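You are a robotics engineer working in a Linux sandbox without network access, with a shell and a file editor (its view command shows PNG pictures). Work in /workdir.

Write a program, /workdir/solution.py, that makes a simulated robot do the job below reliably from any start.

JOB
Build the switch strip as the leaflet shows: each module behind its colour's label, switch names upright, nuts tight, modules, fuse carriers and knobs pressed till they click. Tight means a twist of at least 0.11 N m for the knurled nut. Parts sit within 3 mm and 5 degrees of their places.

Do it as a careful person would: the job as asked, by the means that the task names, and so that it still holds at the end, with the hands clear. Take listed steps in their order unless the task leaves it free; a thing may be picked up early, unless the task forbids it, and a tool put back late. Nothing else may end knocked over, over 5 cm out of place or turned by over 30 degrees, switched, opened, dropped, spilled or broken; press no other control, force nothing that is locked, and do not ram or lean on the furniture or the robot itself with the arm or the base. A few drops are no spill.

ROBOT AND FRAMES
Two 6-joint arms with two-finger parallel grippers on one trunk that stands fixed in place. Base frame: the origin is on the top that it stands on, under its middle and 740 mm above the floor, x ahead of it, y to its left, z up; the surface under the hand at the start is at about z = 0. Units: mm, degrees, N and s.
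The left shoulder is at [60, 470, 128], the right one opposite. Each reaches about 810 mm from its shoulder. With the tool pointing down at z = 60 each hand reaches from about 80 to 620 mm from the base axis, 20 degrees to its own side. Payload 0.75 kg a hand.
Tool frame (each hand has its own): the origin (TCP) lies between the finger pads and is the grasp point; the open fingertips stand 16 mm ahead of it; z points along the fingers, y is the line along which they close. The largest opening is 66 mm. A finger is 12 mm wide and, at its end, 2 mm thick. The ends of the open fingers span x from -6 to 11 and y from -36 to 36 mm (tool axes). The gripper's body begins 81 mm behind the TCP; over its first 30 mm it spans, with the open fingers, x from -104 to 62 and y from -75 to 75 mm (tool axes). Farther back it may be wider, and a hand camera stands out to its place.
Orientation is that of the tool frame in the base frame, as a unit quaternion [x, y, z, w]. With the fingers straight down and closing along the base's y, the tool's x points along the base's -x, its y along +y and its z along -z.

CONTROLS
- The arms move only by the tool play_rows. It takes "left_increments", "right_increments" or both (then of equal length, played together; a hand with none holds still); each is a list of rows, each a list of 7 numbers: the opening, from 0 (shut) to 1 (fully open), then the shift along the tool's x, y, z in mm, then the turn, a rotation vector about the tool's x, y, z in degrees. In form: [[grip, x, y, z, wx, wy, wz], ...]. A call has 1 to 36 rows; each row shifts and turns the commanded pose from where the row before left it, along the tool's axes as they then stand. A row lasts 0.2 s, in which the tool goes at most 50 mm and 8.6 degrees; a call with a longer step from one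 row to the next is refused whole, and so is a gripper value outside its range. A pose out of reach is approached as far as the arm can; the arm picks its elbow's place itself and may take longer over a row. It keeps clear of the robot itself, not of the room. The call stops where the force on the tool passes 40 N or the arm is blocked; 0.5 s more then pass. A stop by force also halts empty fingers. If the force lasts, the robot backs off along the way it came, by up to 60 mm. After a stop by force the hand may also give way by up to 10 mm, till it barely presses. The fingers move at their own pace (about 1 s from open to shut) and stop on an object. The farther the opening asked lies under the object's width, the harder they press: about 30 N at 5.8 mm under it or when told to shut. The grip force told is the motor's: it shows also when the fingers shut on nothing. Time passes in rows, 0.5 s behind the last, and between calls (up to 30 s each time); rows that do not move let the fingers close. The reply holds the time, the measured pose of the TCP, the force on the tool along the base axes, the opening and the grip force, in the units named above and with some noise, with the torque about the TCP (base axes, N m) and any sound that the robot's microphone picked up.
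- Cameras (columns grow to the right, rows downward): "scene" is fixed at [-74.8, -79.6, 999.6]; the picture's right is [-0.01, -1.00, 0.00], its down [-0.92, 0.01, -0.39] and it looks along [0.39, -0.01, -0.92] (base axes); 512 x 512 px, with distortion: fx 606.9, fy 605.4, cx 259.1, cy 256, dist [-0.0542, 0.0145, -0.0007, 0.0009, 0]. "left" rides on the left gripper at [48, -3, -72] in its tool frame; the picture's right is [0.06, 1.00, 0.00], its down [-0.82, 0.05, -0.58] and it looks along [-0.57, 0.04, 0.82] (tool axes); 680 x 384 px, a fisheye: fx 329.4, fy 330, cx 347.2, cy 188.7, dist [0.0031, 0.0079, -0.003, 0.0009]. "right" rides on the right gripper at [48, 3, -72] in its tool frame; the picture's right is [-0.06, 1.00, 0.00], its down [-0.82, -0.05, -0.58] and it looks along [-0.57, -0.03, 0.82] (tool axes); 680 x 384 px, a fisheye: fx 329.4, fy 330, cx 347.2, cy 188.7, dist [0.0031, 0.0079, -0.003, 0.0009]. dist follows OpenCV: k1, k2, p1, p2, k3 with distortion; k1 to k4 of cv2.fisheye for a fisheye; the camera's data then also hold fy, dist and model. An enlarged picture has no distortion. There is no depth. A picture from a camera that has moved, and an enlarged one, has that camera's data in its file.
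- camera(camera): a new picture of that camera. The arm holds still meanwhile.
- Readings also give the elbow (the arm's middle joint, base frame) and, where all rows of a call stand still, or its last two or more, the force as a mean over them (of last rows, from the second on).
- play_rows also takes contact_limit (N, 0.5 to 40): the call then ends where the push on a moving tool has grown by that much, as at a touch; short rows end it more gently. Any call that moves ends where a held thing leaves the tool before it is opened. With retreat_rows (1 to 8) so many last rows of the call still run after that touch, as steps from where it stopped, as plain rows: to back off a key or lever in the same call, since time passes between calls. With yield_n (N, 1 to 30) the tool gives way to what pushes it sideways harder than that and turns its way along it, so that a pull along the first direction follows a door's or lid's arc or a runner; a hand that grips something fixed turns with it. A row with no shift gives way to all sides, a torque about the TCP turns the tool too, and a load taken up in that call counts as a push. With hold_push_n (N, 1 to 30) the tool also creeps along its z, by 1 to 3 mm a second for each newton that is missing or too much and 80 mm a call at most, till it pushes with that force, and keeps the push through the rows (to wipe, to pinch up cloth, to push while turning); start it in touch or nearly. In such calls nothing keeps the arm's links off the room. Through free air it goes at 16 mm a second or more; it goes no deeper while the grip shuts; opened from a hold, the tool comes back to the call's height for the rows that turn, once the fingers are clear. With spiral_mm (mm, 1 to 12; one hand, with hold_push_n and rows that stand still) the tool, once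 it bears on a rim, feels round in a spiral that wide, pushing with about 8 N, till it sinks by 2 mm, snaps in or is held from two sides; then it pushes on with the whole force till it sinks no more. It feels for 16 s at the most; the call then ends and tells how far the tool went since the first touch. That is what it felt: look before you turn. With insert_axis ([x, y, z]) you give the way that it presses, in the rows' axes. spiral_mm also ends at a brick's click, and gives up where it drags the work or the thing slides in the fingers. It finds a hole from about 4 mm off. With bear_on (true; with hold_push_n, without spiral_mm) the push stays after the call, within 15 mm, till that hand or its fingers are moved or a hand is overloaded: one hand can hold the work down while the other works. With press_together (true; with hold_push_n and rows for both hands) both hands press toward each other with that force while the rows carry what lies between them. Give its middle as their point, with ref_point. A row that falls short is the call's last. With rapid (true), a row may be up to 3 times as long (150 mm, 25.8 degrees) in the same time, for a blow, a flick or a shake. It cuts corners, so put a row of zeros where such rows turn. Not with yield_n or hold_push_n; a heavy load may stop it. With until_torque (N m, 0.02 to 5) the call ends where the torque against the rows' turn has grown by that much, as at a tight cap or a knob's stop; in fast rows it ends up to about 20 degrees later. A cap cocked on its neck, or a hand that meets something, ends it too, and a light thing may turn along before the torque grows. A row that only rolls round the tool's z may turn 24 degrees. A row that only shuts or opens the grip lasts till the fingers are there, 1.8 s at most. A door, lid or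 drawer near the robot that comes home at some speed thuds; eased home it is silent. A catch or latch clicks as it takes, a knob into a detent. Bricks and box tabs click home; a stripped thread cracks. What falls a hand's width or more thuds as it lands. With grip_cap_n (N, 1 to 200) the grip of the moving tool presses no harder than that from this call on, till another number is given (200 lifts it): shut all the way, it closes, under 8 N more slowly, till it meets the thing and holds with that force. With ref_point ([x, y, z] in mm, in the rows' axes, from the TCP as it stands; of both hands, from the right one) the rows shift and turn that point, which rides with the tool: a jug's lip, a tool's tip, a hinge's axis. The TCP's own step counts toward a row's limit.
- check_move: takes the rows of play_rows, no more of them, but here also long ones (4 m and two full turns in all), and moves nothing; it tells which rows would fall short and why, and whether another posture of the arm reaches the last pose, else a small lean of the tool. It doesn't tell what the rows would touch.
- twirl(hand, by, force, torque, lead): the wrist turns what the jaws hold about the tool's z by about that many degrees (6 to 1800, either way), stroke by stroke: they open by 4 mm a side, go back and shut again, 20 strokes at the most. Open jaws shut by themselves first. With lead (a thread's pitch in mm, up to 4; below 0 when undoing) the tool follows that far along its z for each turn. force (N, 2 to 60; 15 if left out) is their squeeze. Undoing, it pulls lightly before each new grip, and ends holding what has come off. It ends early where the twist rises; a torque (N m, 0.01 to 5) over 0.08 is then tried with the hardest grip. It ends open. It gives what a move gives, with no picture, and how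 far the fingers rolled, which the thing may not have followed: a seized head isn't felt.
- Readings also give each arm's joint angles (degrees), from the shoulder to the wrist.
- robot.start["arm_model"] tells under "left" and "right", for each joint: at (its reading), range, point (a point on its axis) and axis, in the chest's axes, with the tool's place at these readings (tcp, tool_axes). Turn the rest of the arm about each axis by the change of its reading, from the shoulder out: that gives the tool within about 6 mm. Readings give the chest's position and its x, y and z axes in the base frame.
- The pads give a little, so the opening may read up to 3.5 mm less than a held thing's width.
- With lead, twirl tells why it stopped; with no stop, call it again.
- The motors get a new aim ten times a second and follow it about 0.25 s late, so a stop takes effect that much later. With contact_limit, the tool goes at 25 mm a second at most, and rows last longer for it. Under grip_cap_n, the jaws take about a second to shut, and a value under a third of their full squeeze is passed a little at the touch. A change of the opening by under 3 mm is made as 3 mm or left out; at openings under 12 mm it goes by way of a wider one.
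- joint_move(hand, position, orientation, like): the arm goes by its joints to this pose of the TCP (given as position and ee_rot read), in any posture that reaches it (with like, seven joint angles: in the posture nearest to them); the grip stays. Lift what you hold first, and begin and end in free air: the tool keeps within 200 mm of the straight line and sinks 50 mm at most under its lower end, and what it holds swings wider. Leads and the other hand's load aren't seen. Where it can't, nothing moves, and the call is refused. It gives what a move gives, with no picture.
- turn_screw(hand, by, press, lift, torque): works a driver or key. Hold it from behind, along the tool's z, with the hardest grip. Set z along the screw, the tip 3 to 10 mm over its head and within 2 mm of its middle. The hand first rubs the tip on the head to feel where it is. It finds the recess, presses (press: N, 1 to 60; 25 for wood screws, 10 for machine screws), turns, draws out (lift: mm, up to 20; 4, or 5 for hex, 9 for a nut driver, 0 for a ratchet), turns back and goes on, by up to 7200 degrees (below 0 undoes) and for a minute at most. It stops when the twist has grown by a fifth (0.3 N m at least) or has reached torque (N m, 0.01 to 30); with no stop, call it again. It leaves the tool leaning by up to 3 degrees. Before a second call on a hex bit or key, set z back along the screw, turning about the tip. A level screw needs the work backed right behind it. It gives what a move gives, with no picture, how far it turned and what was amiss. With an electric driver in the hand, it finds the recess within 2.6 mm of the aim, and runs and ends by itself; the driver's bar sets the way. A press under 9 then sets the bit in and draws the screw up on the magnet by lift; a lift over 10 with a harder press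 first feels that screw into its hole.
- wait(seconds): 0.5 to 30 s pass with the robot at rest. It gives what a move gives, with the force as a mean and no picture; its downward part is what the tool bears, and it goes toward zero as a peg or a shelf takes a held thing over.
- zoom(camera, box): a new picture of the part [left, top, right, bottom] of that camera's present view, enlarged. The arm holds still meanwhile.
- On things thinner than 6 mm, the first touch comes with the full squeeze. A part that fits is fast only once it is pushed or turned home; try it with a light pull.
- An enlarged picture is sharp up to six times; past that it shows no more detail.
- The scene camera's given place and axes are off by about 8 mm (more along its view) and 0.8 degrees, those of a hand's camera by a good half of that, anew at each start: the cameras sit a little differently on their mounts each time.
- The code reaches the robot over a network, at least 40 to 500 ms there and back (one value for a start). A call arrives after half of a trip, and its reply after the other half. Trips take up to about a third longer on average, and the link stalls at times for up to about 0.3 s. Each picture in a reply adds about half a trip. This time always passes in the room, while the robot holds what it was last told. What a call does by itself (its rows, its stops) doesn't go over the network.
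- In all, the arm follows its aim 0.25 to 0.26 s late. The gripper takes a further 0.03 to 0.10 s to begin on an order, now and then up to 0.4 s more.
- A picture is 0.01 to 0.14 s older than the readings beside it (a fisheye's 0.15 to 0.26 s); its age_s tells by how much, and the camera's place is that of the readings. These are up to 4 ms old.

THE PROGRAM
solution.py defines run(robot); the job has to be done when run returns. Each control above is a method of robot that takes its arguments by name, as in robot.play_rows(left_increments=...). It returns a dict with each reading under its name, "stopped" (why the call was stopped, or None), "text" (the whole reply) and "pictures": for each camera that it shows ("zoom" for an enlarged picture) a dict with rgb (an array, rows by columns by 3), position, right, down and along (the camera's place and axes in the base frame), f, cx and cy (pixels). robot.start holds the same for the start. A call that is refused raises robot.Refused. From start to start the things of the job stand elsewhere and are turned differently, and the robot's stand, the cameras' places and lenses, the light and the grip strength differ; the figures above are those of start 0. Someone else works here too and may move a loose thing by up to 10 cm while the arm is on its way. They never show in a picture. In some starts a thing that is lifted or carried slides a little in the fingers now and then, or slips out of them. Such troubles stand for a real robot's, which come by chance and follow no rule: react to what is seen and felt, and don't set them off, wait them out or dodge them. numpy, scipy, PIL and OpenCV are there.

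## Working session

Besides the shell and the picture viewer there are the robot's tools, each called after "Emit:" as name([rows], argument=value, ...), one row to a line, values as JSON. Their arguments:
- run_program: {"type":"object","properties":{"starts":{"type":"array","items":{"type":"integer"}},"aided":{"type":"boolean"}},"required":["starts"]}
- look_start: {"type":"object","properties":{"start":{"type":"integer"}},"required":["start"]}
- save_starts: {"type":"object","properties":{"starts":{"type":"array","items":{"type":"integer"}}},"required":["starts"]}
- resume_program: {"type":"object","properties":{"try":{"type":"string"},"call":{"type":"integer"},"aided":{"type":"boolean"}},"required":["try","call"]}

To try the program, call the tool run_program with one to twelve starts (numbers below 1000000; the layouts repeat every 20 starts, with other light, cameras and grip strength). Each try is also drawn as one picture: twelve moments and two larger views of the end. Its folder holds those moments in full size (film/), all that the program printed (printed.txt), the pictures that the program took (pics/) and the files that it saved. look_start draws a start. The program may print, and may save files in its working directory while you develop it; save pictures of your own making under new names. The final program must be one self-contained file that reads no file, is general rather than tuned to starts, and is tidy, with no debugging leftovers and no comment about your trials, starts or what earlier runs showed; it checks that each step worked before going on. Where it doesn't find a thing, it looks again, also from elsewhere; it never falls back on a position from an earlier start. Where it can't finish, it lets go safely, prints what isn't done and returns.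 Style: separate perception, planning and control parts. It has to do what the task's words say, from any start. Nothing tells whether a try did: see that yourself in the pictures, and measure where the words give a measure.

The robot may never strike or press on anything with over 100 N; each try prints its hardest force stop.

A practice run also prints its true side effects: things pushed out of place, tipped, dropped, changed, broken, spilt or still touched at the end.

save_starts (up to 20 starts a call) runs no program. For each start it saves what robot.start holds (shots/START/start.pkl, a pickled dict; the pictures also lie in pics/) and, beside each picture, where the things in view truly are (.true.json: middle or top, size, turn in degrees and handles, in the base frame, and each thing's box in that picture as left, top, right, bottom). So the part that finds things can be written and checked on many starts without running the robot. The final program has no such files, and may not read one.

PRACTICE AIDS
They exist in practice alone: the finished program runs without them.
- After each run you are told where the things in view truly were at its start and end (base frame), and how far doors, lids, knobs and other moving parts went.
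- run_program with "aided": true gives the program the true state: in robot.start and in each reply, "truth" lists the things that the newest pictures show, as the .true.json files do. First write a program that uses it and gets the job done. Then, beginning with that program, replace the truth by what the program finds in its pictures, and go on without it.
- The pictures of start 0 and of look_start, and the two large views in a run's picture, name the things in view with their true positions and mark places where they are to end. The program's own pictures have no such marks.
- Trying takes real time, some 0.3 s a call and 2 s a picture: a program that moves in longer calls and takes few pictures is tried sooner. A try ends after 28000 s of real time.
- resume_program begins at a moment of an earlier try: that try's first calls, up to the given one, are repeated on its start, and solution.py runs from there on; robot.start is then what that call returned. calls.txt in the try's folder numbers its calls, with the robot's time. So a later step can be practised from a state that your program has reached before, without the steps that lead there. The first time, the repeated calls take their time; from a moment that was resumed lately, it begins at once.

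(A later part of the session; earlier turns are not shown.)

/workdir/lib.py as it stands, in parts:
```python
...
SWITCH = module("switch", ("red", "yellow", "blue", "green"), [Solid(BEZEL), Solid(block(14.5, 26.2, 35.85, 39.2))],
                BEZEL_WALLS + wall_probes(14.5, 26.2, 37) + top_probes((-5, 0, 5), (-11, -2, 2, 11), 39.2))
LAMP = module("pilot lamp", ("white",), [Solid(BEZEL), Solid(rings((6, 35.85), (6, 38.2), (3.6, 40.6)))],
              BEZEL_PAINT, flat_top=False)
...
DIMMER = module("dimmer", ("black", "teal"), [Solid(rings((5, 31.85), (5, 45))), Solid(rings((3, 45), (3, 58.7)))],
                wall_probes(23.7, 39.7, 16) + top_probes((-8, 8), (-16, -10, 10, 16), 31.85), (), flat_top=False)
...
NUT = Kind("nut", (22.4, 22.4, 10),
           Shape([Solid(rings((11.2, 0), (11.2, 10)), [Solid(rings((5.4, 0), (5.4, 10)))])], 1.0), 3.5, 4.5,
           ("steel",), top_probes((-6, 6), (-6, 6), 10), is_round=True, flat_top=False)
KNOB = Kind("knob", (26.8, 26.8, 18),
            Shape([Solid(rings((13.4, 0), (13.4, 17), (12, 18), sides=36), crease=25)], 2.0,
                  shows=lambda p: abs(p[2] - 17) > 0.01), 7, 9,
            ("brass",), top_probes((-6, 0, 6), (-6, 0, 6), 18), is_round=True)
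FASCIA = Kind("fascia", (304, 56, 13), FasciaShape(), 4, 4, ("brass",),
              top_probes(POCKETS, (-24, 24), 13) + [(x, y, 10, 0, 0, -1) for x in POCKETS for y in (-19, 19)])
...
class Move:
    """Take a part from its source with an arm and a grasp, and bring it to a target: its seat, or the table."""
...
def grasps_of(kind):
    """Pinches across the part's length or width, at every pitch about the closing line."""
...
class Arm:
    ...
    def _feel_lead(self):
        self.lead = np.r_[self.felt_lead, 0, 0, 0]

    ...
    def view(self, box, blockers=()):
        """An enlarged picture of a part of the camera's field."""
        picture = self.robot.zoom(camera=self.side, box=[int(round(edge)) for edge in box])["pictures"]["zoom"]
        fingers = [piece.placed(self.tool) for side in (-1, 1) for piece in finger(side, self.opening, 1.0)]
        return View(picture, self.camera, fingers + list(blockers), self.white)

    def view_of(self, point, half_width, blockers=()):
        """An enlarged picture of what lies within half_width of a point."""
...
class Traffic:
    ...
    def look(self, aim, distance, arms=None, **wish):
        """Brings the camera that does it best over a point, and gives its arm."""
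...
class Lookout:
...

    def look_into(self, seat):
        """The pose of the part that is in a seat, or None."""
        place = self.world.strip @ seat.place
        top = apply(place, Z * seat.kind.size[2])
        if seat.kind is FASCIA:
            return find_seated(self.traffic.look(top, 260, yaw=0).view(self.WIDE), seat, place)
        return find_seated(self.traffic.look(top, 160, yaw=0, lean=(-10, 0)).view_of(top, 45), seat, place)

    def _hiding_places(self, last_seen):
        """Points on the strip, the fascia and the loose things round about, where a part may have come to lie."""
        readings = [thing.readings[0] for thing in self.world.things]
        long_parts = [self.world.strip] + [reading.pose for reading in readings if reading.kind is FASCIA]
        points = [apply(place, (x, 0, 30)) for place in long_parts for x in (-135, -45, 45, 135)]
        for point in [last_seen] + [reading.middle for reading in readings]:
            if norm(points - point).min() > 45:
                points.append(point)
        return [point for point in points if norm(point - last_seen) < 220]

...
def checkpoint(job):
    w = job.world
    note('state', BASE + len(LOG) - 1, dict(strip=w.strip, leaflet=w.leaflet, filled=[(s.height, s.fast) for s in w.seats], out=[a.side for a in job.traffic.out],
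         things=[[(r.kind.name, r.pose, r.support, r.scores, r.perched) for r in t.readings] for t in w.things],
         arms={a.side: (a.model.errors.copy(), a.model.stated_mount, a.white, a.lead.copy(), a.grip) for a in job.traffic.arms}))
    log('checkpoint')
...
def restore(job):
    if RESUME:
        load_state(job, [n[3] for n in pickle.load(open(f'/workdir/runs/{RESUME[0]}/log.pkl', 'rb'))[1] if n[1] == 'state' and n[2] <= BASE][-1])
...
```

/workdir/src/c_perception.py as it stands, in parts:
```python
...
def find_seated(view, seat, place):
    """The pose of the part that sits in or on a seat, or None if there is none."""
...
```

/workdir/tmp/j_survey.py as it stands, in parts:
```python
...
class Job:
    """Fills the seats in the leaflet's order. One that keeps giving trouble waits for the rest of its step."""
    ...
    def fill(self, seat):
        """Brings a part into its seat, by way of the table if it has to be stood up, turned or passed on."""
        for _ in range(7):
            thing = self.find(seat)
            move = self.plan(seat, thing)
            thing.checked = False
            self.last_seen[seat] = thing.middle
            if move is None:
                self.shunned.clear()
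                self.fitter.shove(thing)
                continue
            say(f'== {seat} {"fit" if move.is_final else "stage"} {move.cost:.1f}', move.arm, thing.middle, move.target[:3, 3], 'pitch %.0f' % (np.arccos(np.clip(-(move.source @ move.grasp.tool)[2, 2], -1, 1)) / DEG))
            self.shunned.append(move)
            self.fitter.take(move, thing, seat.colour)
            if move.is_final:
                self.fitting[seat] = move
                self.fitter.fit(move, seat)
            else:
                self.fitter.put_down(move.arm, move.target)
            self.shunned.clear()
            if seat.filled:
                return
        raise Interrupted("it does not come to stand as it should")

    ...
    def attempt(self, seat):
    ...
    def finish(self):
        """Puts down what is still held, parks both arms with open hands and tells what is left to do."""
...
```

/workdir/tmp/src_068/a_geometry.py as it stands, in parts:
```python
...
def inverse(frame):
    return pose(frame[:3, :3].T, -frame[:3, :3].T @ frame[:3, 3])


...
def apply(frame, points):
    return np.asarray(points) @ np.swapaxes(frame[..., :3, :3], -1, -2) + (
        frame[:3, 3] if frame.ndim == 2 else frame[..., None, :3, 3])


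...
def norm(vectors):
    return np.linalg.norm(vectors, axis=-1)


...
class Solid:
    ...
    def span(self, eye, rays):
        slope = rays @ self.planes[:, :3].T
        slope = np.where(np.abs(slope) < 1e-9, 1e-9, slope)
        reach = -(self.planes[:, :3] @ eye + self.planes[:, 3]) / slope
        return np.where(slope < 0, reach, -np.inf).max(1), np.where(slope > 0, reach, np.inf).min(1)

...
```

```bash
cd /workdir && sed -n 300,602p src/c_perception.py; cat tmp/ed.py; cat final.py
```

```text
def colour_misfit(samples, name):
    """The mean misfit of some samples, drawn toward a middling one if they are few."""
    return (colour_misfits(samples, name).sum() + 2.5) / (len(samples) + 1)


@dataclass(eq=False)
class Reading:
    """One way to read a thing in a picture."""
    kind: Kind
    pose: np.ndarray
    support: float = 1.0
    scores: dict = field(default_factory=dict)    # for each colour: how well the picture bears this reading out
    perched: bool = False                         # whether it may lie on or against something

    @property
    def middle(self):
        return self.kind.middle(self.pose)

    @property
    def solid(self):
        return self.kind.hull.placed(self.pose)

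    @property
    def score(self):
        return max(self.scores.values())

    @property
    def credible(self):
        return self.support > 0.45 and self.score > 25


def lettering(view, seen, xs, ys, z):
    """A patch of a part's top as seen from straight above."""
    xs, ys = np.meshgrid(xs, ys)
    return view.sample(view.image, view.pixels(apply(seen, np.stack([xs, ys, np.full_like(xs, z)], -1))))


def name_side(view, seen):
    """Above 0 if the name on a switch's rocker lies on its -y half."""
    def strokes(side):
        patch = lettering(view, seen, np.arange(-5.2, 5.3, 0.4), side * np.arange(4, 10.6, 0.5), 39.2)
        return np.abs(patch[:, 2:] - patch[:, :-2]).mean() + np.abs(patch[2:] - patch[:-2]).mean() + 0.3
    return np.log(strokes(-1) / strokes(1))


def is_rated(view, seen, z):
    """Between -1 and 1: whether the end of a carrier at height z bears its rating in white."""
    patch = lettering(view, seen, np.arange(-3.6, 3.7, 0.15), np.arange(-3, 3.01, 0.15), z)
    ground, white = np.percentile(patch.min(2), (25, 95))
    return np.clip(((white - ground) / (np.percentile(patch.max(2), 25) + 1) - 0.25) / 0.15, -1, 1)


def rating_side(view, seen):
    """Above 0 if a carrier's rating reads upright.

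    A rating ends in an A, which leaves the upper right corner of the lettering emptier than the lower left.
    """
    xs, ys = np.arange(-4.8, 4.81, 0.15), np.arange(-3, 3.01, 0.15)
    patch = lettering(view, seen, xs, ys, 27.4).min(2)
    ground, white = np.percentile(patch, (35, 95))
    ink = np.clip((patch - ground) / (white - ground + 1) - 0.4, 0, None) + 1e-9
    spans = [np.interp((0.02, 0.98), profile.cumsum() / profile.sum(), axis)
             for profile, axis in ((ink.sum(0), xs), (ink.sum(1), ys))]
    u, v = np.meshgrid(*((axis - span.mean()) for axis, span in zip((xs, ys), spans)))
    corners = [np.exp(-((side * u - np.ptp(spans[0]) / 2) ** 2 / 0.6 + (side * v - np.ptp(spans[1]) / 3) ** 2 / 1.0))
               for side in (-1, 1)]
    return np.log(((ink * corners[0]).sum() + 1) / ((ink * corners[1]).sum() + 1))


def read_thing(view, kind, guess, reaches):
    """Fits a kind to the picture, starting from a pose at rest, and weighs its edges, colours and lettering."""
    spread = (AT_REST @ np.abs(guess[:3, :3])).ravel()
    match = view.fit(kind.shape, inverse(view.camera) @ guess, spread, reaches)
    if kind is KNOB and upright(guess) and 0.2 < match.support < 0.9:
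        # Its chamfer shows two rings close together, and one side may have caught the wrong one.
        jolts = pose(position=rings((1.2, 0), sides=6))
        match = max(match, *(view.fit(kind.shape, match.seen @ jolt, spread, (3, 2, 2)) for jolt in jolts),
                    key=lambda one: one.support)
    paint, casing = (view.colours(kind.shape, match.seen, probes) for probes in (kind.paint, kind.casing))
    place, merit, side = view.camera @ match.seen, match.merit * kind.shape.spacing, 1
    if kind is CARRIER:
        for end, way in ((27.4, 1), (0, -1)):
            sight = inverse(match.seen)[:3, 3] - end * Z
            if way * sight[2] > 0.25 * norm(sight):
                rated = is_rated(view, match.seen, end)
                merit += 10 * max(rated, 0) + 30 * (way * rated - 1)
        side = rating_side(view, match.seen)
    elif kind is SWITCH and upright(place):
        side = name_side(view, match.seen)
    elif place[2, 2] < -0.9:
        # Parts seldom stand on their heads, and a knob looks much the same either way up.
        merit -= 25
    elif kind is NUT and abs(inverse(match.seen)[2, 3]) < 0.15 * norm(match.seen[:3, 3]):
        # Seen edge on, a whole ring falls on one line, which any straight edge bears out.
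        merit -= 20
    scores = {}
    for colour in kind.colours:
        own = colour_misfit(paint, colour)
        body = colour_misfit(casing, "white") if len(kind.casing) else own
        scores[colour] = merit + 8 * (3 - own) + 8 * (3 - body)
    return Reading(kind, place if side > 0 else place @ HALF_TURN, match.support, scores)


def find_things(view):
    """The things that a picture shows on the table, each as its readings, the best one first."""
    peaks = [(score, outline, place) for outline in OUTLINES for score, place in outline.peaks(view)]
    back, candidates = inverse(view.camera), []
    for _, outline, place in sorted(peaks, key=lambda peak: (0.2 - peak[0]) * peak[1].girth ** 0.5):
        middle = apply(place, Z * outline.height / 2)
        if any(found[0].support > 0.7 and found[0].score > 1.2 * outline.girth
               and norm(found[0].middle - middle) < max(found[0].kind.size) / 2 for found in candidates):
            continue
        if view.shows(apply(back @ place, outline.rim)).mean() < 0.7 or not view.shows(apply(back, middle[None])):
            continue
        reach = int(np.clip(2.5 * view.focal / apply(back, middle)[2], 4, 12))
        readings = []
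        for kind, rest in outline.rests:
            readings.append(read_thing(view, kind, place @ rest, (reach, reach // 2 + 1, 3, 2)))
            if readings[0].support < 0.25:
                break
        candidates.append(sorted(readings, key=lambda reading: -reading.score))
    things = []
    for readings in sorted(candidates, key=lambda readings: -readings[0].score):
        best = readings[0]
        if best.credible and not any(covers(view, other[0], best) for other in things):
            things.append(readings)
    return things


def covers(view, reading, other):
    """Whether two readings claim the same part of a picture."""
    def hull(one):
        pixels = view.pixels(apply(inverse(view.camera) @ one.pose, one.kind.shape.corners))
        return cv2.convexHull(pixels.astype(np.float32))
    hulls = hull(reading), hull(other)
    return cv2.intersectConvexConvex(*hulls)[0] > 0.4 * min(map(cv2.contourArea, hulls))


def scan_views(views, shape, trials, blur, most):
    """The sum over pictures of how well a shape lines up with them at each of some like poses."""
    return sum(view.scan(shape, inverse(view.camera) @ trials[0], inverse(view.camera) @ trials, blur, most)
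               for view in views)


def fit_views(views, shape, place, spread, reaches):
    """Draws a shape onto the edges of several pictures at once, and gives its pose."""
    for reach in reaches:
        matches = [view.fit(shape, inverse(view.camera) @ place, spread, (reach,)) for view in views]
        pull = sum(match.information @ offset(place, view.camera @ match.seen) for view, match in zip(views, matches))
        place = nudge(place, np.linalg.solve(sum(match.information for match in matches), pull))
    return place


def find_leaflet(views):
    """The pose of the standing leaflet, or None. In one picture a printed line can pass for its side,
    so the fit has to hold in all of them."""
    places = np.array(list(itertools.product(range(380, 640, 4), range(-400, 220, 5), (0,), np.arange(-114, -65, 1.5))))
    trials = pose(about(Z, places[:, 3]), places[:, :3])
    central = norm(places - places.mean(0)).argsort()
    places, trials, fits = places[central], trials[central], []
    for k in best_apart(scan_views(views, LEAFLET, trials, 3.5, 90), places / (10, 10, 10, 5), 16):
        place = fit_views(views, LEAFLET, trials[k], (10, 10, 0.5, 1, 0.2, 3), (12, 12, 12, 10, 8, 6, 5, 5))
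        matches = [view.fit(LEAFLET, inverse(view.camera) @ place, (2, 2, 0.5, 1, 0.2, 0.7), (5, 3, 2))
                   for view in views]
        fits.append((sum(match.merit for match in matches), place))
    merit, place = max(fits, key=lambda fit: fit[0])
    note('leaflet', merit, place, sorted((m, norm(p[:2, 3] - place[:2, 3])) for m, p in fits))
    return pose(about(Z, heading(place)), place[:3, 3] * (1, 1, 0)) if merit > 140 else None


def read_together(views, kind, place, perched):
    """How well several pictures bear out that a part lies at a pose."""
    readings = [read_thing(view, kind, place, (5, 3, 2)) for view in views]
    if sum(reading.pose[:3, 1] @ place[:3, 1] for reading in readings) < 0:
        place = place @ HALF_TURN
    scores = {colour: np.mean([reading.scores[colour] for reading in readings]) for colour in kind.colours}
    return Reading(kind, place, np.mean([reading.support for reading in readings]), scores, perched)


def read_in_space(views, kind, place):
    """Fits a kind that may lie at any height and tilt to several pictures at once."""
    chance, spread = np.random.default_rng(0), (3, 3, 4, 6, 1.5, 1.2) if kind is FASCIA else (2, 2, 2, 6, 6, 6)
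    for size, blur in ((1.0, 4.5), (0.6, 2.5), (0.3, 2.5)):
        jolts = chance.normal(size=(500, 6)) * spread * MM_AND_DEG * np.linspace(0, size, 500)[:, None]
        trials = place @ pose(turn(jolts[:, 3:]), jolts[:, :3] + Z * kind.size[2] / 2) @ shift(z=-kind.size[2] / 2)
        place = trials[scan_views(views, kind.shape, trials, blur, 150).argmax()]
    place = fit_views(views, kind.shape, place, (4, 4, 4, 6, 6, 6), (9, 7, 5, 4, 4))
    return read_together(views, kind, place, perched=True)


def read_likeliest(views, kind, scored):
    """Readings that start from the most promising poses in some stacks of trials, each given with its scores."""
    peaks = [(scores[k], trials[k]) for trials, scores in scored for k in best_apart(scores, trials[:, :2, 3] / 15, 2)]
    scores, poses = map(np.array, zip(*peaks))
    places = np.c_[poses[:, :3, 3] / 5, poses[:, :3, 2] * 4, np.abs(poses[:, :3, 0]) * 4 * (not kind.is_round)]
    return [read_in_space(views, kind, poses[k]) for k in best_apart(scores, places, 40)]


def find_perched(views, kind, colour, guesses):
    """Readings of a part that lies on or against something, the best first. guesses: poses, stacked by attitude."""
    def likeness(view):
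        values = view.linear.reshape(-1, 3)
        misfits = colour_misfits(np.c_[values / view.white / 0.75, values.max(1) > 0.94],
                                 "white" if len(kind.casing) else colour)
        return (1 - misfits / 9).astype(np.float32).reshape(view.blocked.shape)

    def scored(trials):
        scores = sum(view.sample(like, view.pixels(apply(inverse(view.camera) @ trials, inner))).mean(1)
                     for view, like in zip(views, maps)) * 0.4
        chosen = (-scores).argsort()[:len(scores) // 4 + 1]
        return trials[chosen], scores[chosen] + scan_views(views, kind.shape, trials[chosen], 4.5, 80)

    maps, inner = [likeness(view) for view in views], block(*0.6 * kind.size[:2], *kind.size[2] * np.array([0.2, 0.8]))
    return sorted(read_likeliest(views, kind, map(scored, guesses)), key=lambda one: -one.scores[colour])


def find_fallen_fascia(views, place):
    """Readings of the fascia where it has come down near a pose, on any side and on anything; the best first."""
    def scored(trials):
        # Any long edge bears out its sides; what counts is how much better one shift along it does than the others.
        scores = scan_views(views, FASCIA.shape, trials, 4.5, 80).reshape(len(alongs), -1)
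        return trials, (scores - 0.6 * scores.mean(0)).ravel()

    alongs, asides, yaws = (sorted(range(-end, end + 1, step), key=abs) for end, step in ((12, 4), (100, 5), (24, 3)))
    moves = np.array(list(itertools.product(alongs, asides, yaws)))
    level = pose(about(Z, heading(place)), FASCIA.middle(place) * (1, 1, 0))
    spots = level @ pose(about(Z, moves[:, 2]), moves * (1, 1, 0))
    guesses = (spots @ shift(z=lift) @ FASCIA.resting(about(Y, pitch) @ about(X, roll))
               for roll, pitch, lift in itertools.product(range(0, 360, 15), (0, -5, 5), (0, 12, 24, 36)))
    readings = read_likeliest(views, FASCIA, map(scored, guesses)) + [read_in_space(views, FASCIA, place)]
    readings.sort(key=lambda one: -one.score)
    for _ in range(4):
        # Its windows repeat and look much the same from both sides, so a good fit may have a better neighbour.
        for along, flip in itertools.product((0, -POCKET_PITCH, POCKET_PITCH), (pose(), pose(about(X, 180), 23 * Z))):
            guess = readings[0].pose @ shift(x=along) @ flip
            lying = relocate(views[0], FASCIA, FASCIA.fallen(guess), 6).pose
            readings += [read_in_space(views, FASCIA, guess), read_together(views, FASCIA, lying, perched=False)]
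        readings.sort(key=lambda one: 80 * one.perched - one.score)
    return readings


def white_of(view, strip):
    """What white looks like to a camera, judged by the frame's grey top."""
    probes = np.array(top_probes(np.arange(-140, 141, 10), (-24.5, 24.5), FRAME_TOP))
    grey = np.median(view.colours(FRAME, inverse(view.camera) @ strip, probes)[:, :3] * view.white, 0)
    return grey / grey[1] / FRAME_TINT


def read_labels(views, strip):
    """The pocket behind each colour's label. Where a label is hidden or unclear the leaflet decides."""
    misfits = 2.0 - 2.0 * np.eye(len(POCKETS))
    for column, x in enumerate(POCKETS):
        probes = np.array([(x + dx, -28.1, 23, 0, -1, 0) for dx in (-8, -3, 3, 8)])
        samples = np.vstack([view.colours(FRAME, inverse(view.camera) @ strip, probes) for view in views])
        misfits[:, column] += [colour_misfit(samples, colour) for colour in LEAFLET_COLOURS]
    return {LEAFLET_COLOURS[row]: POCKETS[column] for row, column in zip(*linear_sum_assignment(misfits))}


def relocate(view, kind, place, reach=10):
    """Reads a thing anew that is expected to rest within reach of a pose."""
    steps = np.arange(-reach, reach + 0.1)
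    moves = np.array(list(itertools.product(steps, steps, (0,) if kind.is_round else (-6, -3, 0, 3, 6))))
    trials = pose(about(Z, moves[:, 2]) @ place[:3, :3], place[:3, 3] + moves * (1, 1, 0))
    back = inverse(view.camera)
    scores = view.scan(kind.shape, back @ place, back @ trials, 3)
    best = max((read_thing(view, kind, trials[k], (10, 7, 5, 3, 2, 2))
                for k in best_apart(scores, moves / (3, 3, 9), 3)), key=lambda reading: reading.support)
    if best.pose[:3, 1] @ place[:3, 1] < 0:
        best.pose = best.pose @ HALF_TURN
    return best


def find_held(view, kind, tool, held):
    """Fits a part that the fingers hold, expected at pose held in the tool frame."""
    def merit(match):
        # From so close, a tilt looks much like a shift: of two good fits the one nearer to held is the likelier.
        slid = offset(back @ PINCH, match.seen @ inverse(held) @ PINCH) / MM_AND_DEG
        return match.support - 0.01 * norm(slid / (1, 0.5, 2, 0.5, give, 0.5))

    back, give = inverse(view.camera) @ tool, 3 if kind is FASCIA else 1
    moves = np.array(list(itertools.product(np.arange(-6, 6.1, 0.5), (-0.7, 0, 0.7), np.arange(-3, 9.1, 0.75),
                                            np.arange(-6 * give, 6.1 * give, 2))))
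    trials = back @ PINCH @ pose(about(Y, moves[:, 3]), moves[:, :3]) @ inverse(PINCH) @ held
    scores = view.scan(kind.shape, back @ held, trials, 2.5) - 0.01 / give * norm(moves / (1, 1, 2, 1))
    return max((view.fit(kind.shape, trials[k], (2, 2, 2, 3, 3, 3), (8, 6, 4, 3, 2, 2))
                for k in best_apart(scores, moves / (1, 1, 1.5, 3), 6)), key=merit)


def find_seated(view, seat, place):
    """The pose of the part that sits in or on a seat, or None if there is none."""
    kind, heights = seat.kind, np.arange(-1, seat.clear + 2, 0.5)[:, None]
    trials = inverse(view.camera) @ place @ pose(position=heights * Z)
    scores = view.scan(kind.crown, trials[0], trials, 2.5)
    match = max((view.fit(kind.crown, trials[k], (1, 1, 2, 3, 3, 2), (6, 4, 3, 2, 2))
                 for k in best_apart(scores, heights / 4, 4)), key=lambda one: one.support)
    misfit = colour_misfit(view.colours(kind.shape, match.seen, kind.paint[kind.paint[:, 5] > 0]), seat.colour)
    trace('seated', view, kind, view.camera @ match.seen, f'{match.support:.2f} {misfit:.1f}', offset(place, view.camera @ match.seen) / U)
    # An empty holder and the bare frame have much the outline of what goes there, but not its colour.
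    return view.camera @ match.seen if match.support > 0.5 and (misfit < 3 or kind not in (CARRIER, FASCIA)) else None


K,P,D_,E_,C,G,DEV=['/workdir/src/'+n for n in('b_kit.py','c_perception.py','d_arm.py','e_plan.py','f_control.py','g_job.py','dev.py')]
def sub(f,a,b):
    s=open(f).read(); assert s.count(a)==1,(f,a,s.count(a)); open(f,'w').write(s.replace(a,b))
def span(f,a,b,new):
    """replace from the start of a up to the start of b"""
    s=open(f).read(); assert s.count(a)==1,(f,a,s.count(a)); i=s.index(a); j=s.index(b,i+1) if b else len(s); open(f,'w').write(s[:i]+new+s[j:])
"""dev tool: writes the clean solution.py from src"""
import glob, re, sys
out = []
for f in sorted(glob.glob('/workdir/src/[a-g]_*.py')):
    text = open(f).read().rstrip('\n') + '\n'
    lines = [l for l in text.split('\n') if not re.match(r'\s+(note|say|trace|log|checkpoint|restore)\(', l)]
    out.append('\n'.join(lines).replace('[:LAST_STEP]', ''))
text = '\n\n'.join(out)
dest = sys.argv[1] if len(sys.argv) > 1 else '/workdir/solution.py'
open(dest, 'w').write(text)
compile(text, dest, 'exec')
for n, l in enumerate(text.split('\n'), 1):
    if len(l) > 120: print('long', n, len(l), l.strip()[:60])
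    if re.search(r'truth|\bU\b|LAST_STEP|pickle|open\(', l): print('dev?', n, l.strip()[:80])
print(len(text.split('\n')), 'lines')
```

```bash
cd /workdir; sed -n 560,684p runs/068_start244/calls.txt | awk '{printf "%s:%.1f%s ", $1, $2-p, ($4=="zoom"?"z":""); p=$2}'; echo; ls runs | grep 067; ls runs/067_start244; diff -r src tmp/src_068 && echo same; sed -n '/^def plan_look/,/^def plan_rise/p' src/e_plan.py; sed -n '/^class Terrain/,/^def window_grasps/p' src/e_plan.py
```

```text
560:1512.8 561:1.7 562:1.7 563:1.6 564:1.5 565:1.9 566:5.2 567:0.6z 568:3.0 569:1.8 570:1.7 571:2.3 572:12.7 573:1.5 574:1.5 575:2.0 576:1.5 577:2.0 578:1.5 579:1.7 580:2.0 581:2.4 582:2.0 583:1.9 584:2.6 585:1.8 586:13.9 587:0.6z 588:15.6 589:0.6z 590:1.9 591:2.3 592:2.2 593:1.3 594:1.7 595:5.4 596:0.5z 597:2.2 598:2.0 599:2.0 600:1.5 601:1.8 602:1.5 603:3.3 604:0.5z 605:9.4 606:0.7z 607:1.9 608:2.4 609:2.5 610:1.6 611:1.6 612:1.6 613:1.7 614:8.3 615:0.7z 616:2.2 617:2.0 618:2.0 619:1.5 620:1.8 621:1.4 622:5.9 623:0.6z 624:3.4 625:0.6z 626:4.8 627:0.5z 628:2.0 629:2.3 630:2.2 631:1.4 632:1.7 633:5.9 634:0.4z 635:3.1 636:1.7 637:1.7 638:2.2 639:17.3 640:17.2 641:1.5 642:1.3 643:1.9 644:1.4 645:1.9 646:1.4 647:1.8 648:2.5 649:1.6 650:2.9 651:1.8 652:1.9 653:1.8 654:2.8 655:1.9 656:1.8 657:5.8 658:0.6z 659:5.5 660:2.0 661:1.9 662:2.0 663:1.8 664:3.5 665:1.6 666:1.8 667:1.8 668:1.6 669:2.8 670:2.8 671:1.7 672:1.6 673:1.6 674:3.1 675:2.0 676:1.8 677:1.6 678:2.7 679:1.8 680:1.6 681:6.0 682:0.6z 683:5.4 684:1.8 
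067_start226
067_start228
067_start232
067_start233
067_start238
067_start239
067_start241
067_start244
calls.txt
film
film.png
log.pkl
pics
printed.txt
solution.py
text.txt
same
def plan_look(arm, terrain, aim, distance, yaw=None, lean=(18, 0), yaw_scale=30):
    """Cost and posture for looking at a point from a distance, along a line that the fingers leave free.

    The tool is turned about as far as yaw and lean (about its y and x) say; a lean of 18 looks straight down.
    """
    yaws = np.arange(-180, 180, 15) if yaw is None else yaw + np.arange(-60, 61, 15)
    options = np.array(list(itertools.product(yaws, range(-30, 31, 10), range(-30, 31, 10), (0, -25, 35))), float)
    rotations = (about(Z, options[:, 0]) @ DOWN @ about(Y, lean[0] + options[:, 1]) @ about(X, lean[1] + options[:, 2]))
    mount = arm.model.mount
    rays = rotations @ mount[:3, :3] @ (0, -0.31, 0.95)
    tools = pose(rotations, aim - rays * (distance + options[:, 3:]) - rotations @ mount[:3, 3])
    postures = arm.model.motors(tools)
    options[:, 0] = 0 if yaw is None else options[:, 0] - yaw
    costs = strain(postures) + norm(options / (yaw_scale, 8, 8, 40)) + 0.15 * np.abs(postures - arm.motors).sum(1)
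    costs[np.isnan(costs) | (rays[:, 2] > -0.7)] = np.inf
    alive = np.isfinite(costs)
    costs[alive] += np.where(terrain.headroom(tools[alive]) > 22, 0, np.inf)
    return costs.min(), postures[costs.argmin()]


def plan_rise(arm, terrain, tool, room=18):
class Terrain:
    """The height of all that a hand must keep clear of, mapped with a tight, a roomy and a wide margin."""

    CORNER, SIZE = np.array([-250, -850]), (1150, 1700)

    def __init__(self, world, without=None):
        if world.leaflet is None:
            bodies = [block(2000, 2000, 0, 70), *self.tent(pose(about(Z, -90), (420, 0, 0)), 800)]
            bodies += [solid.corners for solid in World.ROBOT]
        else:
            bodies = self.tent(world.leaflet, 216) + [solid.corners for solid in world.fixtures()]
            readings = [thing.readings[0] for thing in world.things if thing is not without]
            bodies += [apply(one.pose, solid.corners) for one in readings for solid in one.kind.shape.solids]
        bodies.sort(key=lambda corners: corners[:, 2].max())
        self.tight, self.roomy, self.wide = (self._draw(bodies, margin) for margin in (1, 8, 22))
        # Someone may have moved a part to anywhere, so a long way passes over the whole table as over a part.
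        self.cruise = np.maximum(self.roomy, 40)

    @staticmethod
    def tent(place, half_width):
        """The standing leaflet as a stack of slabs."""
        return [apply(place, block(2 * half_width, 242 - 0.86 * z, z, z + 10, y=115 + 0.057 * z))
                for z in range(0, 270, 10)]

    def _draw(self, bodies, margin):
        heights = np.zeros(self.SIZE, np.float32)
        for corners in bodies:
            outline = cv2.convexHull((corners[:, 1::-1] - self.CORNER[::-1]).round().astype(np.int32))
            cv2.fillConvexPoly(heights, outline, float(corners[:, 2].max()))
            cv2.polylines(heights, [outline], True, float(corners[:, 2].max()), 2 * margin)
        return heights

    def under(self, heights, points):
        cells = np.clip((points[..., :2] - self.CORNER + 0.5).astype(int), 0, np.array(self.SIZE) - 1)
        return heights[cells[..., 0], cells[..., 1]]

    def clearance(self, heights, frames, points):
        """For each of a stack of frames, the least height above the map of points that ride with it."""
        least = [np.zeros(0)]
        for first in range(0, len(frames), 500):
            placed = apply(frames[first:first + 500].astype(np.float32), points.astype(np.float32))
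            least.append((placed[..., 2] - self.under(heights, placed)).min(1))
        return np.concatenate(least)

    def perches(self, kind, centre, reach):
        """For each attitude of a part, its poses when it is let down onto what stands round a point."""
        steps = np.arange(-reach, reach + 1, 2.5)
        spots = centre + np.array(list(itertools.product(steps, steps, (0,))))
        spots = np.vstack([centre, spots[self.under(self.wide, spots) > 0]])
        core = kind.skin[::2] - 3 * np.sign(kind.skin[::2].round() - Z * kind.size[2] / 2)
        rolls = [about(Y, roll) for roll in np.arange(0, 181, 22.5)]
        if not kind.is_round:
            rolls += [about(X, roll) for roll in np.arange(22.5, 180, 22.5)]
            rolls += [about(Y, 90) @ about(Z, roll) for roll in (22.5, 45, 67.5, 112.5, 135, 157.5)]
        for roll, yaw in itertools.product(rolls, range(0, 360, 12)):
            poses = pose(about(Z, yaw) @ roll, spots) @ shift(z=-kind.size[2] / 2)
            poses[:, 2, 3] -= self.clearance(self.tight, poses, core) - 3
            yield np.vstack([shift(z=-sunk) @ poses for sunk in (0, 5, 10, 15, 20)])

    def headroom(self, tools, load=None, cruising=False):
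        """Clearance of a travelling hand, whatever its opening, with its load."""
        points = [HAND_BODY, finger_points(FULL_OPENING)[::3], finger_points(20)[::3]] + ([load.points] if load else [])
        return self.clearance(self.cruise if cruising else self.roomy, tools, np.vstack(points))


@dataclass(eq=False)
class Grasp:
    tool: np.ndarray    # the tool's pose in the part's frame
    width: float
    fits: bool          # whether the part can go into its seat when it is held like this
    inroad: float = 0   # how far the fingers have to come and go along their length

    def holds(self, opening):
        return -4.5 < opening - self.width < 2.5


@dataclass(eq=False)
class Load:
    """A part in a hand."""
    kind: Kind
    grasp: Grasp
    held: np.ndarray    # the part's pose in the tool frame
    reading: Reading    # how it was found on the table

    @property
    def points(self):
        return apply(self.held, self.kind.skin)


@dataclass(eq=False)
class Move:
    """Take a part from its source with an arm and a grasp, and bring it to a target: its seat, or the table."""
    arm: "Arm"
    grasp: Grasp
    source: np.ndarray
    target: np.ndarray
    is_final: bool
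    cost: float


def window_grasps():
```

```bash
cd /workdir && cat > tmp/e70.py <<'EOF'
from tmp.ed import *
span(C,'''    def look_into(self, seat):''','''    def _hiding_places''','''    def look_into(self, seat):
        """The pose of the part that is in a seat, or None."""
        place = self.world.strip @ seat.place
        top = apply(place, Z * seat.kind.size[2])
        if seat.kind is FASCIA:
            return find_seated(self.traffic.look(top, 260, yaw=0).view(self.WIDE), seat, place)
        # From one side alone, a part that leans in its seat can pass for one that stands.
        views = [self.traffic.look(top, 160, yaw=0, lean=next(self.slants)).view_of(top, 45) for _ in range(2)]
        first, second = (find_seated(view, seat, place) for view in views)
        if first is None or second is None:
            return None
        return first if norm(apply(first - second, Z * seat.kind.size[2])) < 3.5 else None

''')
EOF
python3 -m tmp.e70; sed -n '/^def apply/,/^def [a-z]*(/p' src/a_geometry.py | head -12
cat > tmp/j_see.py <<'EOF'

def see(job, seat, tag):
    place = job.world.strip @ seat.place
    top = apply(place, Z * seat.kind.size[2])
    out = []
    for lean in [(-12, 0), (10, 28), (10, -28)]:
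        try:
            p = find_seated(job.traffic.look(top, 160, yaw=0, lean=lean).view_of(top, 45), seat, place)
            out.append(None if p is None else apply(inverse(place) @ p, Z * seat.kind.size[2]) - Z * seat.kind.size[2])
        except Interrupted as e:
            out.append(str(e))
    log('SEE', tag, seat, *out)
EOF
cat > tmp/j_lean.py <<'EOF'

def run(robot):
    job = Job(robot)
    restore(job)
    w = job.world
    for seat in w.seats:
        if seat.kind not in (NUT, KNOB) and not (seat.kind is CARRIER and seat.colour == 'brown'):
            seat.height, seat.fast = 0.0, True
    w.things = [t for t in w.things if t.readings[0].kind in (NUT, KNOB)]
    job.traffic.out = {job.traffic.arms[0]}
    for a in job.traffic.arms:
        a._feel_lead()
    seat = [s for s in w.seats if s.kind is CARRIER and s.colour == 'brown'][0]
    for s in w.seats:
        if s.kind in (CARRIER, NUT):
            see(job, s, 'now')
    grasp = [g for g in grasps_of(CARRIER) if g.fits and g.width > 20][0]
    job.fitting[seat] = Move(job.traffic.arms[0], grasp, w.strip @ seat.place, w.strip @ seat.place, True, 0)
    job.last_seen[seat] = (w.strip @ seat.place)[:3, 3]
    try:
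        for _ in range(4):
            if not seat.fast:
                checkpoint(job)
                job.attempt(seat)
    finally:
        job.finish()
EOF
cat > tmp/e71.py <<'EOF'
from tmp.ed import *
sub(G,'''                self.fitting[seat] = move
                self.fitter.fit(move, seat)
''','''                self.fitting[seat], self.last_seen[seat] = move, move.target[:3, 3]
                self.fitter.fit(move, seat)
''')
EOF
tail -3 runs/067_start244/text.txt; cat tmp/j_survey.py
```

```text
def apply(frame, points):
    return np.asarray(points) @ np.swapaxes(frame[..., :3, :3], -1, -2) + (
        frame[:3, 3] if frame.ndim == 2 else frame[..., None, :3, 3])


def offset(frame, other):
  51 checkpoint
  53 checkpoint
# ======================================================================================================
# The job
# ======================================================================================================

class Job:
    """Fills the seats in the leaflet's order. One that keeps giving trouble waits for the rest of its step."""

    TRIES, ROUNDS = 3, 3

    def __init__(self, robot):
        self.world = World()
        self.traffic = Traffic(robot, self.world)
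        self.lookout = Lookout(self.world, self.traffic)
        self.fitter = Fitter(self.world, self.traffic)
        self.steps = []
        self.last_seen = {}     # for each seat: where its part was last known to be
        self.fitting = {}       # for each seat: the move by which its part was brought to it
        self.shunned = []       # moves that have just failed

    def find(self, seat):
        """The thing for a seat, as a close look shows it."""
        world = self.world
        while (thing := world.thing_for(seat)) and not thing.checked:
            self.last_seen[seat] = thing.middle
            self.lookout.inspect(thing)
        if thing is None:
            log('search', seat)
            self.lookout.search(seat, self.last_seen.get(seat, world.strip[:3, 3]))
            thing = world.thing_for(seat)
        if thing is None:
            raise Interrupted("it is nowhere to be seen")
        reading = thing.read_as(seat)
        thing.readings.sort(key=lambda one: one is not reading)
        return thing

    def plan(self, seat, thing):
        """The next move with a thing, or None. Neighbours that seem to be in its way get a close look first."""
        world = self.world
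        while thing in world.things:
            scene = self.traffic.arms, Terrain(world, thing), seat.kind, thing.readings[0].pose
            move = plan_move(*scene, world.strip @ seat.place, self.shunned)
            if move is None and len(self.shunned) <= self.TRIES:
                move = plan_rescue(*scene, self.shunned)
            doubtful = [other for other in world.things
                        if not other.checked and norm(other.middle - thing.middle) < (70 if move else 150)]
            if not doubtful:
                return move
            self.lookout.inspect(doubtful[0])
        raise Interrupted("it is no longer where it was")

    def fill(self, seat):
        """Brings a part into its seat, by way of the table if it has to be stood up, turned or passed on."""
        for _ in range(7):
            thing = self.find(seat)
            move = self.plan(seat, thing)
            thing.checked = False
            self.last_seen[seat] = thing.middle
            if move is None:
                self.shunned.clear()
                self.fitter.shove(thing)
                continue
            say(f'== {seat} {"fit" if move.is_final else "stage"} {move.cost:.1f}', move.arm, thing.middle, move.target[:3, 3], 'pitch %.0f' % (np.arccos(np.clip(-(move.source @ move.grasp.tool)[2, 2], -1, 1)) / DEG))
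            self.shunned.append(move)
            self.fitter.take(move, thing, seat.colour)
            if move.is_final:
                self.fitting[seat] = move
                self.fitter.fit(move, seat)
            else:
                self.fitter.put_down(move.arm, move.target)
            self.shunned.clear()
            if seat.filled:
                return
        raise Interrupted("it does not come to stand as it should")

    def take_stock(self, seat):
        """Sees whether a seat's part is in it, and takes out one that sits too high."""
        move, place = self.fitting[seat], self.lookout.look_into(seat)
        seat.height = None if place is None else max(offset(move.target, place)[2], 0)
        if seat.filled and seat.height > seat.lodged + 1.5:
            self.fitter.take_out(move, seat)

    def fasten(self, seat):
        """Presses a part till it clicks, tightens a nut, or sees that the fascia lies flat."""
        if seat.kind is FASCIA:
            self.take_stock(seat)
            if not seat.filled:
                raise Interrupted("it does not lie flat")
        elif seat.kind is NUT:
            if not self.fitter.tighten(seat):
                raise Interrupted("it does not come tight")
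        elif not self.fitter.press_home(self.fitting[seat], seat):
            # Only the right part, the right way up, clicks: this one needs another look.
            self.fitter.take_out(self.fitting[seat], seat)
            raise Interrupted("it does not click")
        seat.fast, seat.height = True, 0.0

    def complete(self, seat):
        if seat in self.fitting:
            self.take_stock(seat)
        if not seat.filled:
            self.fill(seat)
        self.fasten(seat)

    def recover(self):
        for arm in list(self.traffic.out):
            for _ in range(4):
                with contextlib.suppress(Interrupted):
                    self.fitter.recover(arm)
                    break

    def attempt(self, seat):
        for arm in self.traffic.arms:
            arm.sounds = ""
        try:
            self.complete(seat)
        except Interrupted as reason:
            print(f"{seat}: {reason}")
            log('!!!!', seat, reason)
            self.recover()

    def survey(self):
        for _ in range(3):
            try:
                return self.lookout.open_up()
            except Interrupted as reason:
                print(f"survey: {reason}")
                self.recover()
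        return []

    def build(self):
        self.steps = self.survey()
        checkpoint(self)
        for arm in self.traffic.arms:
            self.traffic.park(arm)
        arm.robot.zoom(camera="scene", box=[0, 0, 512, 512])
        for step in []:
            for seat in step * self.ROUNDS:
                for _ in range(self.TRIES):
                    if not seat.fast:
                        checkpoint(self)
                        self.attempt(seat)
            if not all(seat.fast for seat in step):
                break
        checkpoint(self)

    def finish(self):
        """Puts down what is still held, parks both arms with open hands and tells what is left to do."""
        self.recover()
        for arm in self.traffic.arms:
            with contextlib.suppress(Interrupted):
                self.traffic.park(arm)
        left = [str(seat) for step in self.steps for seat in step if not seat.fast] if self.steps else ["everything"]
        print("Not done: " + ", ".join(left) if left else "The switch strip is built.")


def run(robot):
    job = Job(robot)
    restore(job)
    try:
        job.build()
    finally:
        job.finish()
```

```bash
cd /workdir && python3 -m tmp.e71 && echo "067_start244 657" > resume.txt && ./build.sh src/g_job.py tmp/j_see.py tmp/j_lean.py && echo ok
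```

```text
ok
```

Emit:
resume_program(try="068_start244", call=657, aided=false)

```text
start 244: the program ran to its end; ended at 2075 s after 98 calls; force stops 1, the hardest at 40 N; side effects: none; picture: runs/070_start244/film.png
truly, at the start (base frame, mm): brass fascia middle [368.0, -152.0, 7.0], turned -90.0 degrees; red switch module middle [328.0, -454.0, 20.0], turned -116.0 degrees; yellow switch module middle [290.0, 80.0, 20.0], turned -52.0 degrees; blue switch module middle [211.0, 111.0, 20.0], turned -99.0 degrees; green switch module middle [188.0, 9.0, 20.0], turned -102.0 degrees; white pilot lamp middle [81.0, -310.0, 12.0], turned 49.0 degrees; orange fuse holder middle [353.0, 265.0, 12.0], turned 87.0 degrees; brown fuse holder middle [221.0, -426.0, 12.0], turned 9.0 degrees; black dimmer module middle [338.0, -373.0, 30.0], turned -115.0 degrees; teal dimmer module middle [389.0, 163.0, 30.0], turned -74.0 degrees; orange fuse carrier middle [215.0, -335.0, 14.0], turned -66.0 degrees; brown fuse carrier middle [113.0, -154.0, 6.0], turned 82.0 degrees; knurled nut middle [230.0, -44.0, 5.0], turned -68.0 degrees; knurled nut middle [201.0, -196.0, 5.0], turned -97.0 degrees; dimmer knob middle [252.0, -192.0, 9.0], turned -138.0 degrees; dimmer knob middle [163.0, -106.0, 9.0], turned 128.0 degrees
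truly, at the end (base frame, mm): brass fascia middle [300.0, -150.0, 37.0], turned -90.0 degrees; red switch module middle [300.0, -66.0, 28.0], turned -90.0 degrees; yellow switch module middle [300.0, -94.0, 28.0], turned -90.0 degrees; blue switch module middle [300.0, -206.0, 28.0], turned -89.0 degrees; green switch module middle [300.0, -234.0, 28.0], turned -90.0 degrees; white pilot lamp middle [300.0, -150.0, 28.0], turned 90.0 degrees; orange fuse holder middle [300.0, -122.0, 26.0], turned -90.0 degrees; brown fuse holder middle [300.0, -178.0, 26.0], turned 90.0 degrees; black dimmer module middle [300.0, -20.0, 38.0], turned -90.0 degrees; teal dimmer module middle [300.0, -280.0, 38.0], turned 90.0 degrees; orange fuse carrier middle [300.0, -122.0, 42.0], turned -91.0 degrees; brown fuse carrier middle [300.0, -178.0, 42.0], turned -90.0 degrees; knurled nut middle [230.0, -44.0, 5.0], turned -68.0 degrees; knurled nut middle [201.0, -196.0, 5.0], turned -97.0 degrees; dimmer knob middle [252.0, -192.0, 9.0], turned -138.0 degrees; dimmer knob middle [163.0, -106.0, 9.0], turned 128.0 degrees
Not done: steel nut at -130 mm, steel nut at +130 mm, brass knob at -130 mm, brass knob at +130 mm
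cpu 42
```

```bash
cd /workdir && cut -c1-230 runs/070_start244/text.txt
```

```text
 659 seated 0.98 0.9 [-0.  -0.7  1.1 -0.1 -0.3 -0.6]
 662 seated 0.98 0.8 [ 0.2  0.2  0.1 -0.5 -0.8 -0.8]
 665 seated 0.93 0.5 [-0.6 -0.6  0.5 -0.7  0.8 -0.4]
 665 SEE now orange fuse carrier at -28 mm [-0.1 -0.6  1.1] [-0.2  0.4  0.1] [-0.2 -0.2  0.5]
 667 seated 0.72 1.8 [ 0.4 -0.3  9.7  0.7  0.3 -1.2]
 669 seated 0.28 4.1 [-0.  -0.1 12.5  0.2 -0.3  0.1]
 671 seated 0.36 5.5 [-0.1 -0.2 12.5 -0.1  0.1 -0.1]
 671 SEE now brown fuse carrier at +28 mm [ 0.6 -0.6  9.7] None None
 673 seated 0.14 7.7 [ 0.  -0.  -0.3 -0.4 -0.4 -0. ]
 676 seated 0.17 6.3 [ 0.  -0.1 -0.7  0.2  0.7 -0. ]
 679 seated 0.16 5.6 [ 0.1 -0.2  6.7  0.7 -0.3 -0. ]
 679 SEE now steel nut at -130 mm None None None
 681 seated 0.14 7.7 [ 0.   0.  13.8 -0.5 -0.1 -0.1]
 683 seated 0.16 6.2 [-0.1  0.2  7.7 -0.2  0.7 -0. ]
 685 seated 0.17 5.7 [-0.   0.3  2.8 -0.3  0.2 -0.1]
 685 SEE now steel nut at +130 mm None None None
 685 checkpoint
 689 seated 0.74 2.5 [ 0.4 -0.1  9.3  0.3  0.4 -0.5]
 689 seated 0.29 4.2 [ 0.  -0.1 11.1  0.4 -0.2  0.2]
 689 search brown fuse carrier at +28 mm
 697 adopt 0.71 [ 297.4 -175.9   50.5] [-0.  -0.6  0.8] {'orange': np.float64(3.1983128116743416), 'brown': np.float64(91.92603249435612)} True
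 701 adopt 0.78 [ 297.  -175.7   50.6] [-0.  -0.7  0.7] {'orange': np.float64(-8.68094375649737), 'brown': np.float64(97.62902139217653)} True
 703 == brown fuse carrier at +28 mm stage 3.4 r [ 297.  -175.7   50.6] [ 237.6 -139.6    0. ] pitch 21 F [ 0.  -0.3  2.5] op 66.1   stops so far: 1, the hardest at 40 N
 705 relocate 0.83 [ 0.4 -0.5  0.6  0.4  0.1  0.4] {'orange': -11, 'brown': 93}
 709 shut r [-0.7  0.2 -1.2 -0.3 -0.2 -0.3] F [0.8 1.5 3.2] op 9.9   stops so far: 1, the hardest at 40 N
 712 held 0.90 [-0.2  2.4 -3.2  0.8  0.8  0.7]
 716 down r [ 0.6  0.7 -1.3  0.2 -0.1  0.2] F [-0.3 -3.   2.7] op 9.7   stops so far: 1, the hardest at 40 N
 723 == brown fuse carrier at +28 mm fit 0.0 r [ 236.1 -139.    13.7] [ 296.1 -175.5   27.5] pitch 0 F [3.6 6.  0.3] op 66.1   stops so far: 1, the hardest at 40 N
 726 relocate 0.93 [-0.4  0.5 -0.1  0.5 -0.  -0.1] {'orange': -2, 'brown': 129}
 731 shut r [ 0.5 -0.   0.1  0.1  0.3 -0.6] F [1.2 2.9 3. ] op 22.0   stops so far: 1, the hardest at 40 N
 735 held 0.88 [ 2.2 -0.1 -3.5 -0.4 -2.  -0.3]
 738 lined r [-0.4  0.2 20.7  0.2 -0.2  0.7] F [ 4.5  6.8 -0.4] op 22.0   stops so far: 1, the hardest at 40 N
 739 touch r [-0.5  1.  15.1  0.   0.2 -0.5] F [1.7 2.  7.6] op 22.0   stops so far: 1, the hardest at 40 N
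 740 felt r [ 1.2 -0.2  9.4 -0.1  0.5 -0.4] F [-2.2 -2.4 -0.8] op 22.0 stopped in row 2 (right hand): it sank and bears again, or is held from two sides; the com  the right tool went since the first touch: [-1.1, -2.0, -5.7] stops
 748 tips r [ 1.6 -0.2 -7.4 -0.2  0.2  0.4] F [ 0.3 -0.  10.5] op 12.1   stops so far: 1, the hardest at 40 N
 749 bear11 r [ 1.  -0.6 -5.5 -0.2  0.3  0.4] F [-0.5 -0.4 16. ] op 12.1   stops so far: 1, the hardest at 40 N
 750 bear15 r [ 1.  -0.5 -1.4 -0.1  0.   0.3] F [ 2.6  3.8 19.2] op 12.1  snap stops so far: 1, the hardest at 40 N
 751 bear19 r [ 1.1 -0.5 -1.4 -0.2  0.1  0.3] F [ 2.   4.3 34. ] op 12.1   stops so far: 1, the hardest at 40 N
```

```bash
cd /workdir && rm resume.txt && cat > tmp/j_see2.py <<'EOF'

_fasten = Job.fasten
def fasten(self, seat):
    chosen = seat.kind is not FASCIA and (seat.kind is not SWITCH or seat.colour in ('yellow', 'blue'))
    if chosen:
        see(self, seat, 'loose')
    _fasten(self, seat)
    if chosen and seat.kind in (NUT, KNOB, DIMMER, LAMP):
        see(self, seat, 'home')
Job.fasten = fasten
EOF
./build.sh src/g_job.py tmp/j_see.py tmp/j_see2.py && echo ok
```

```text
ok
```

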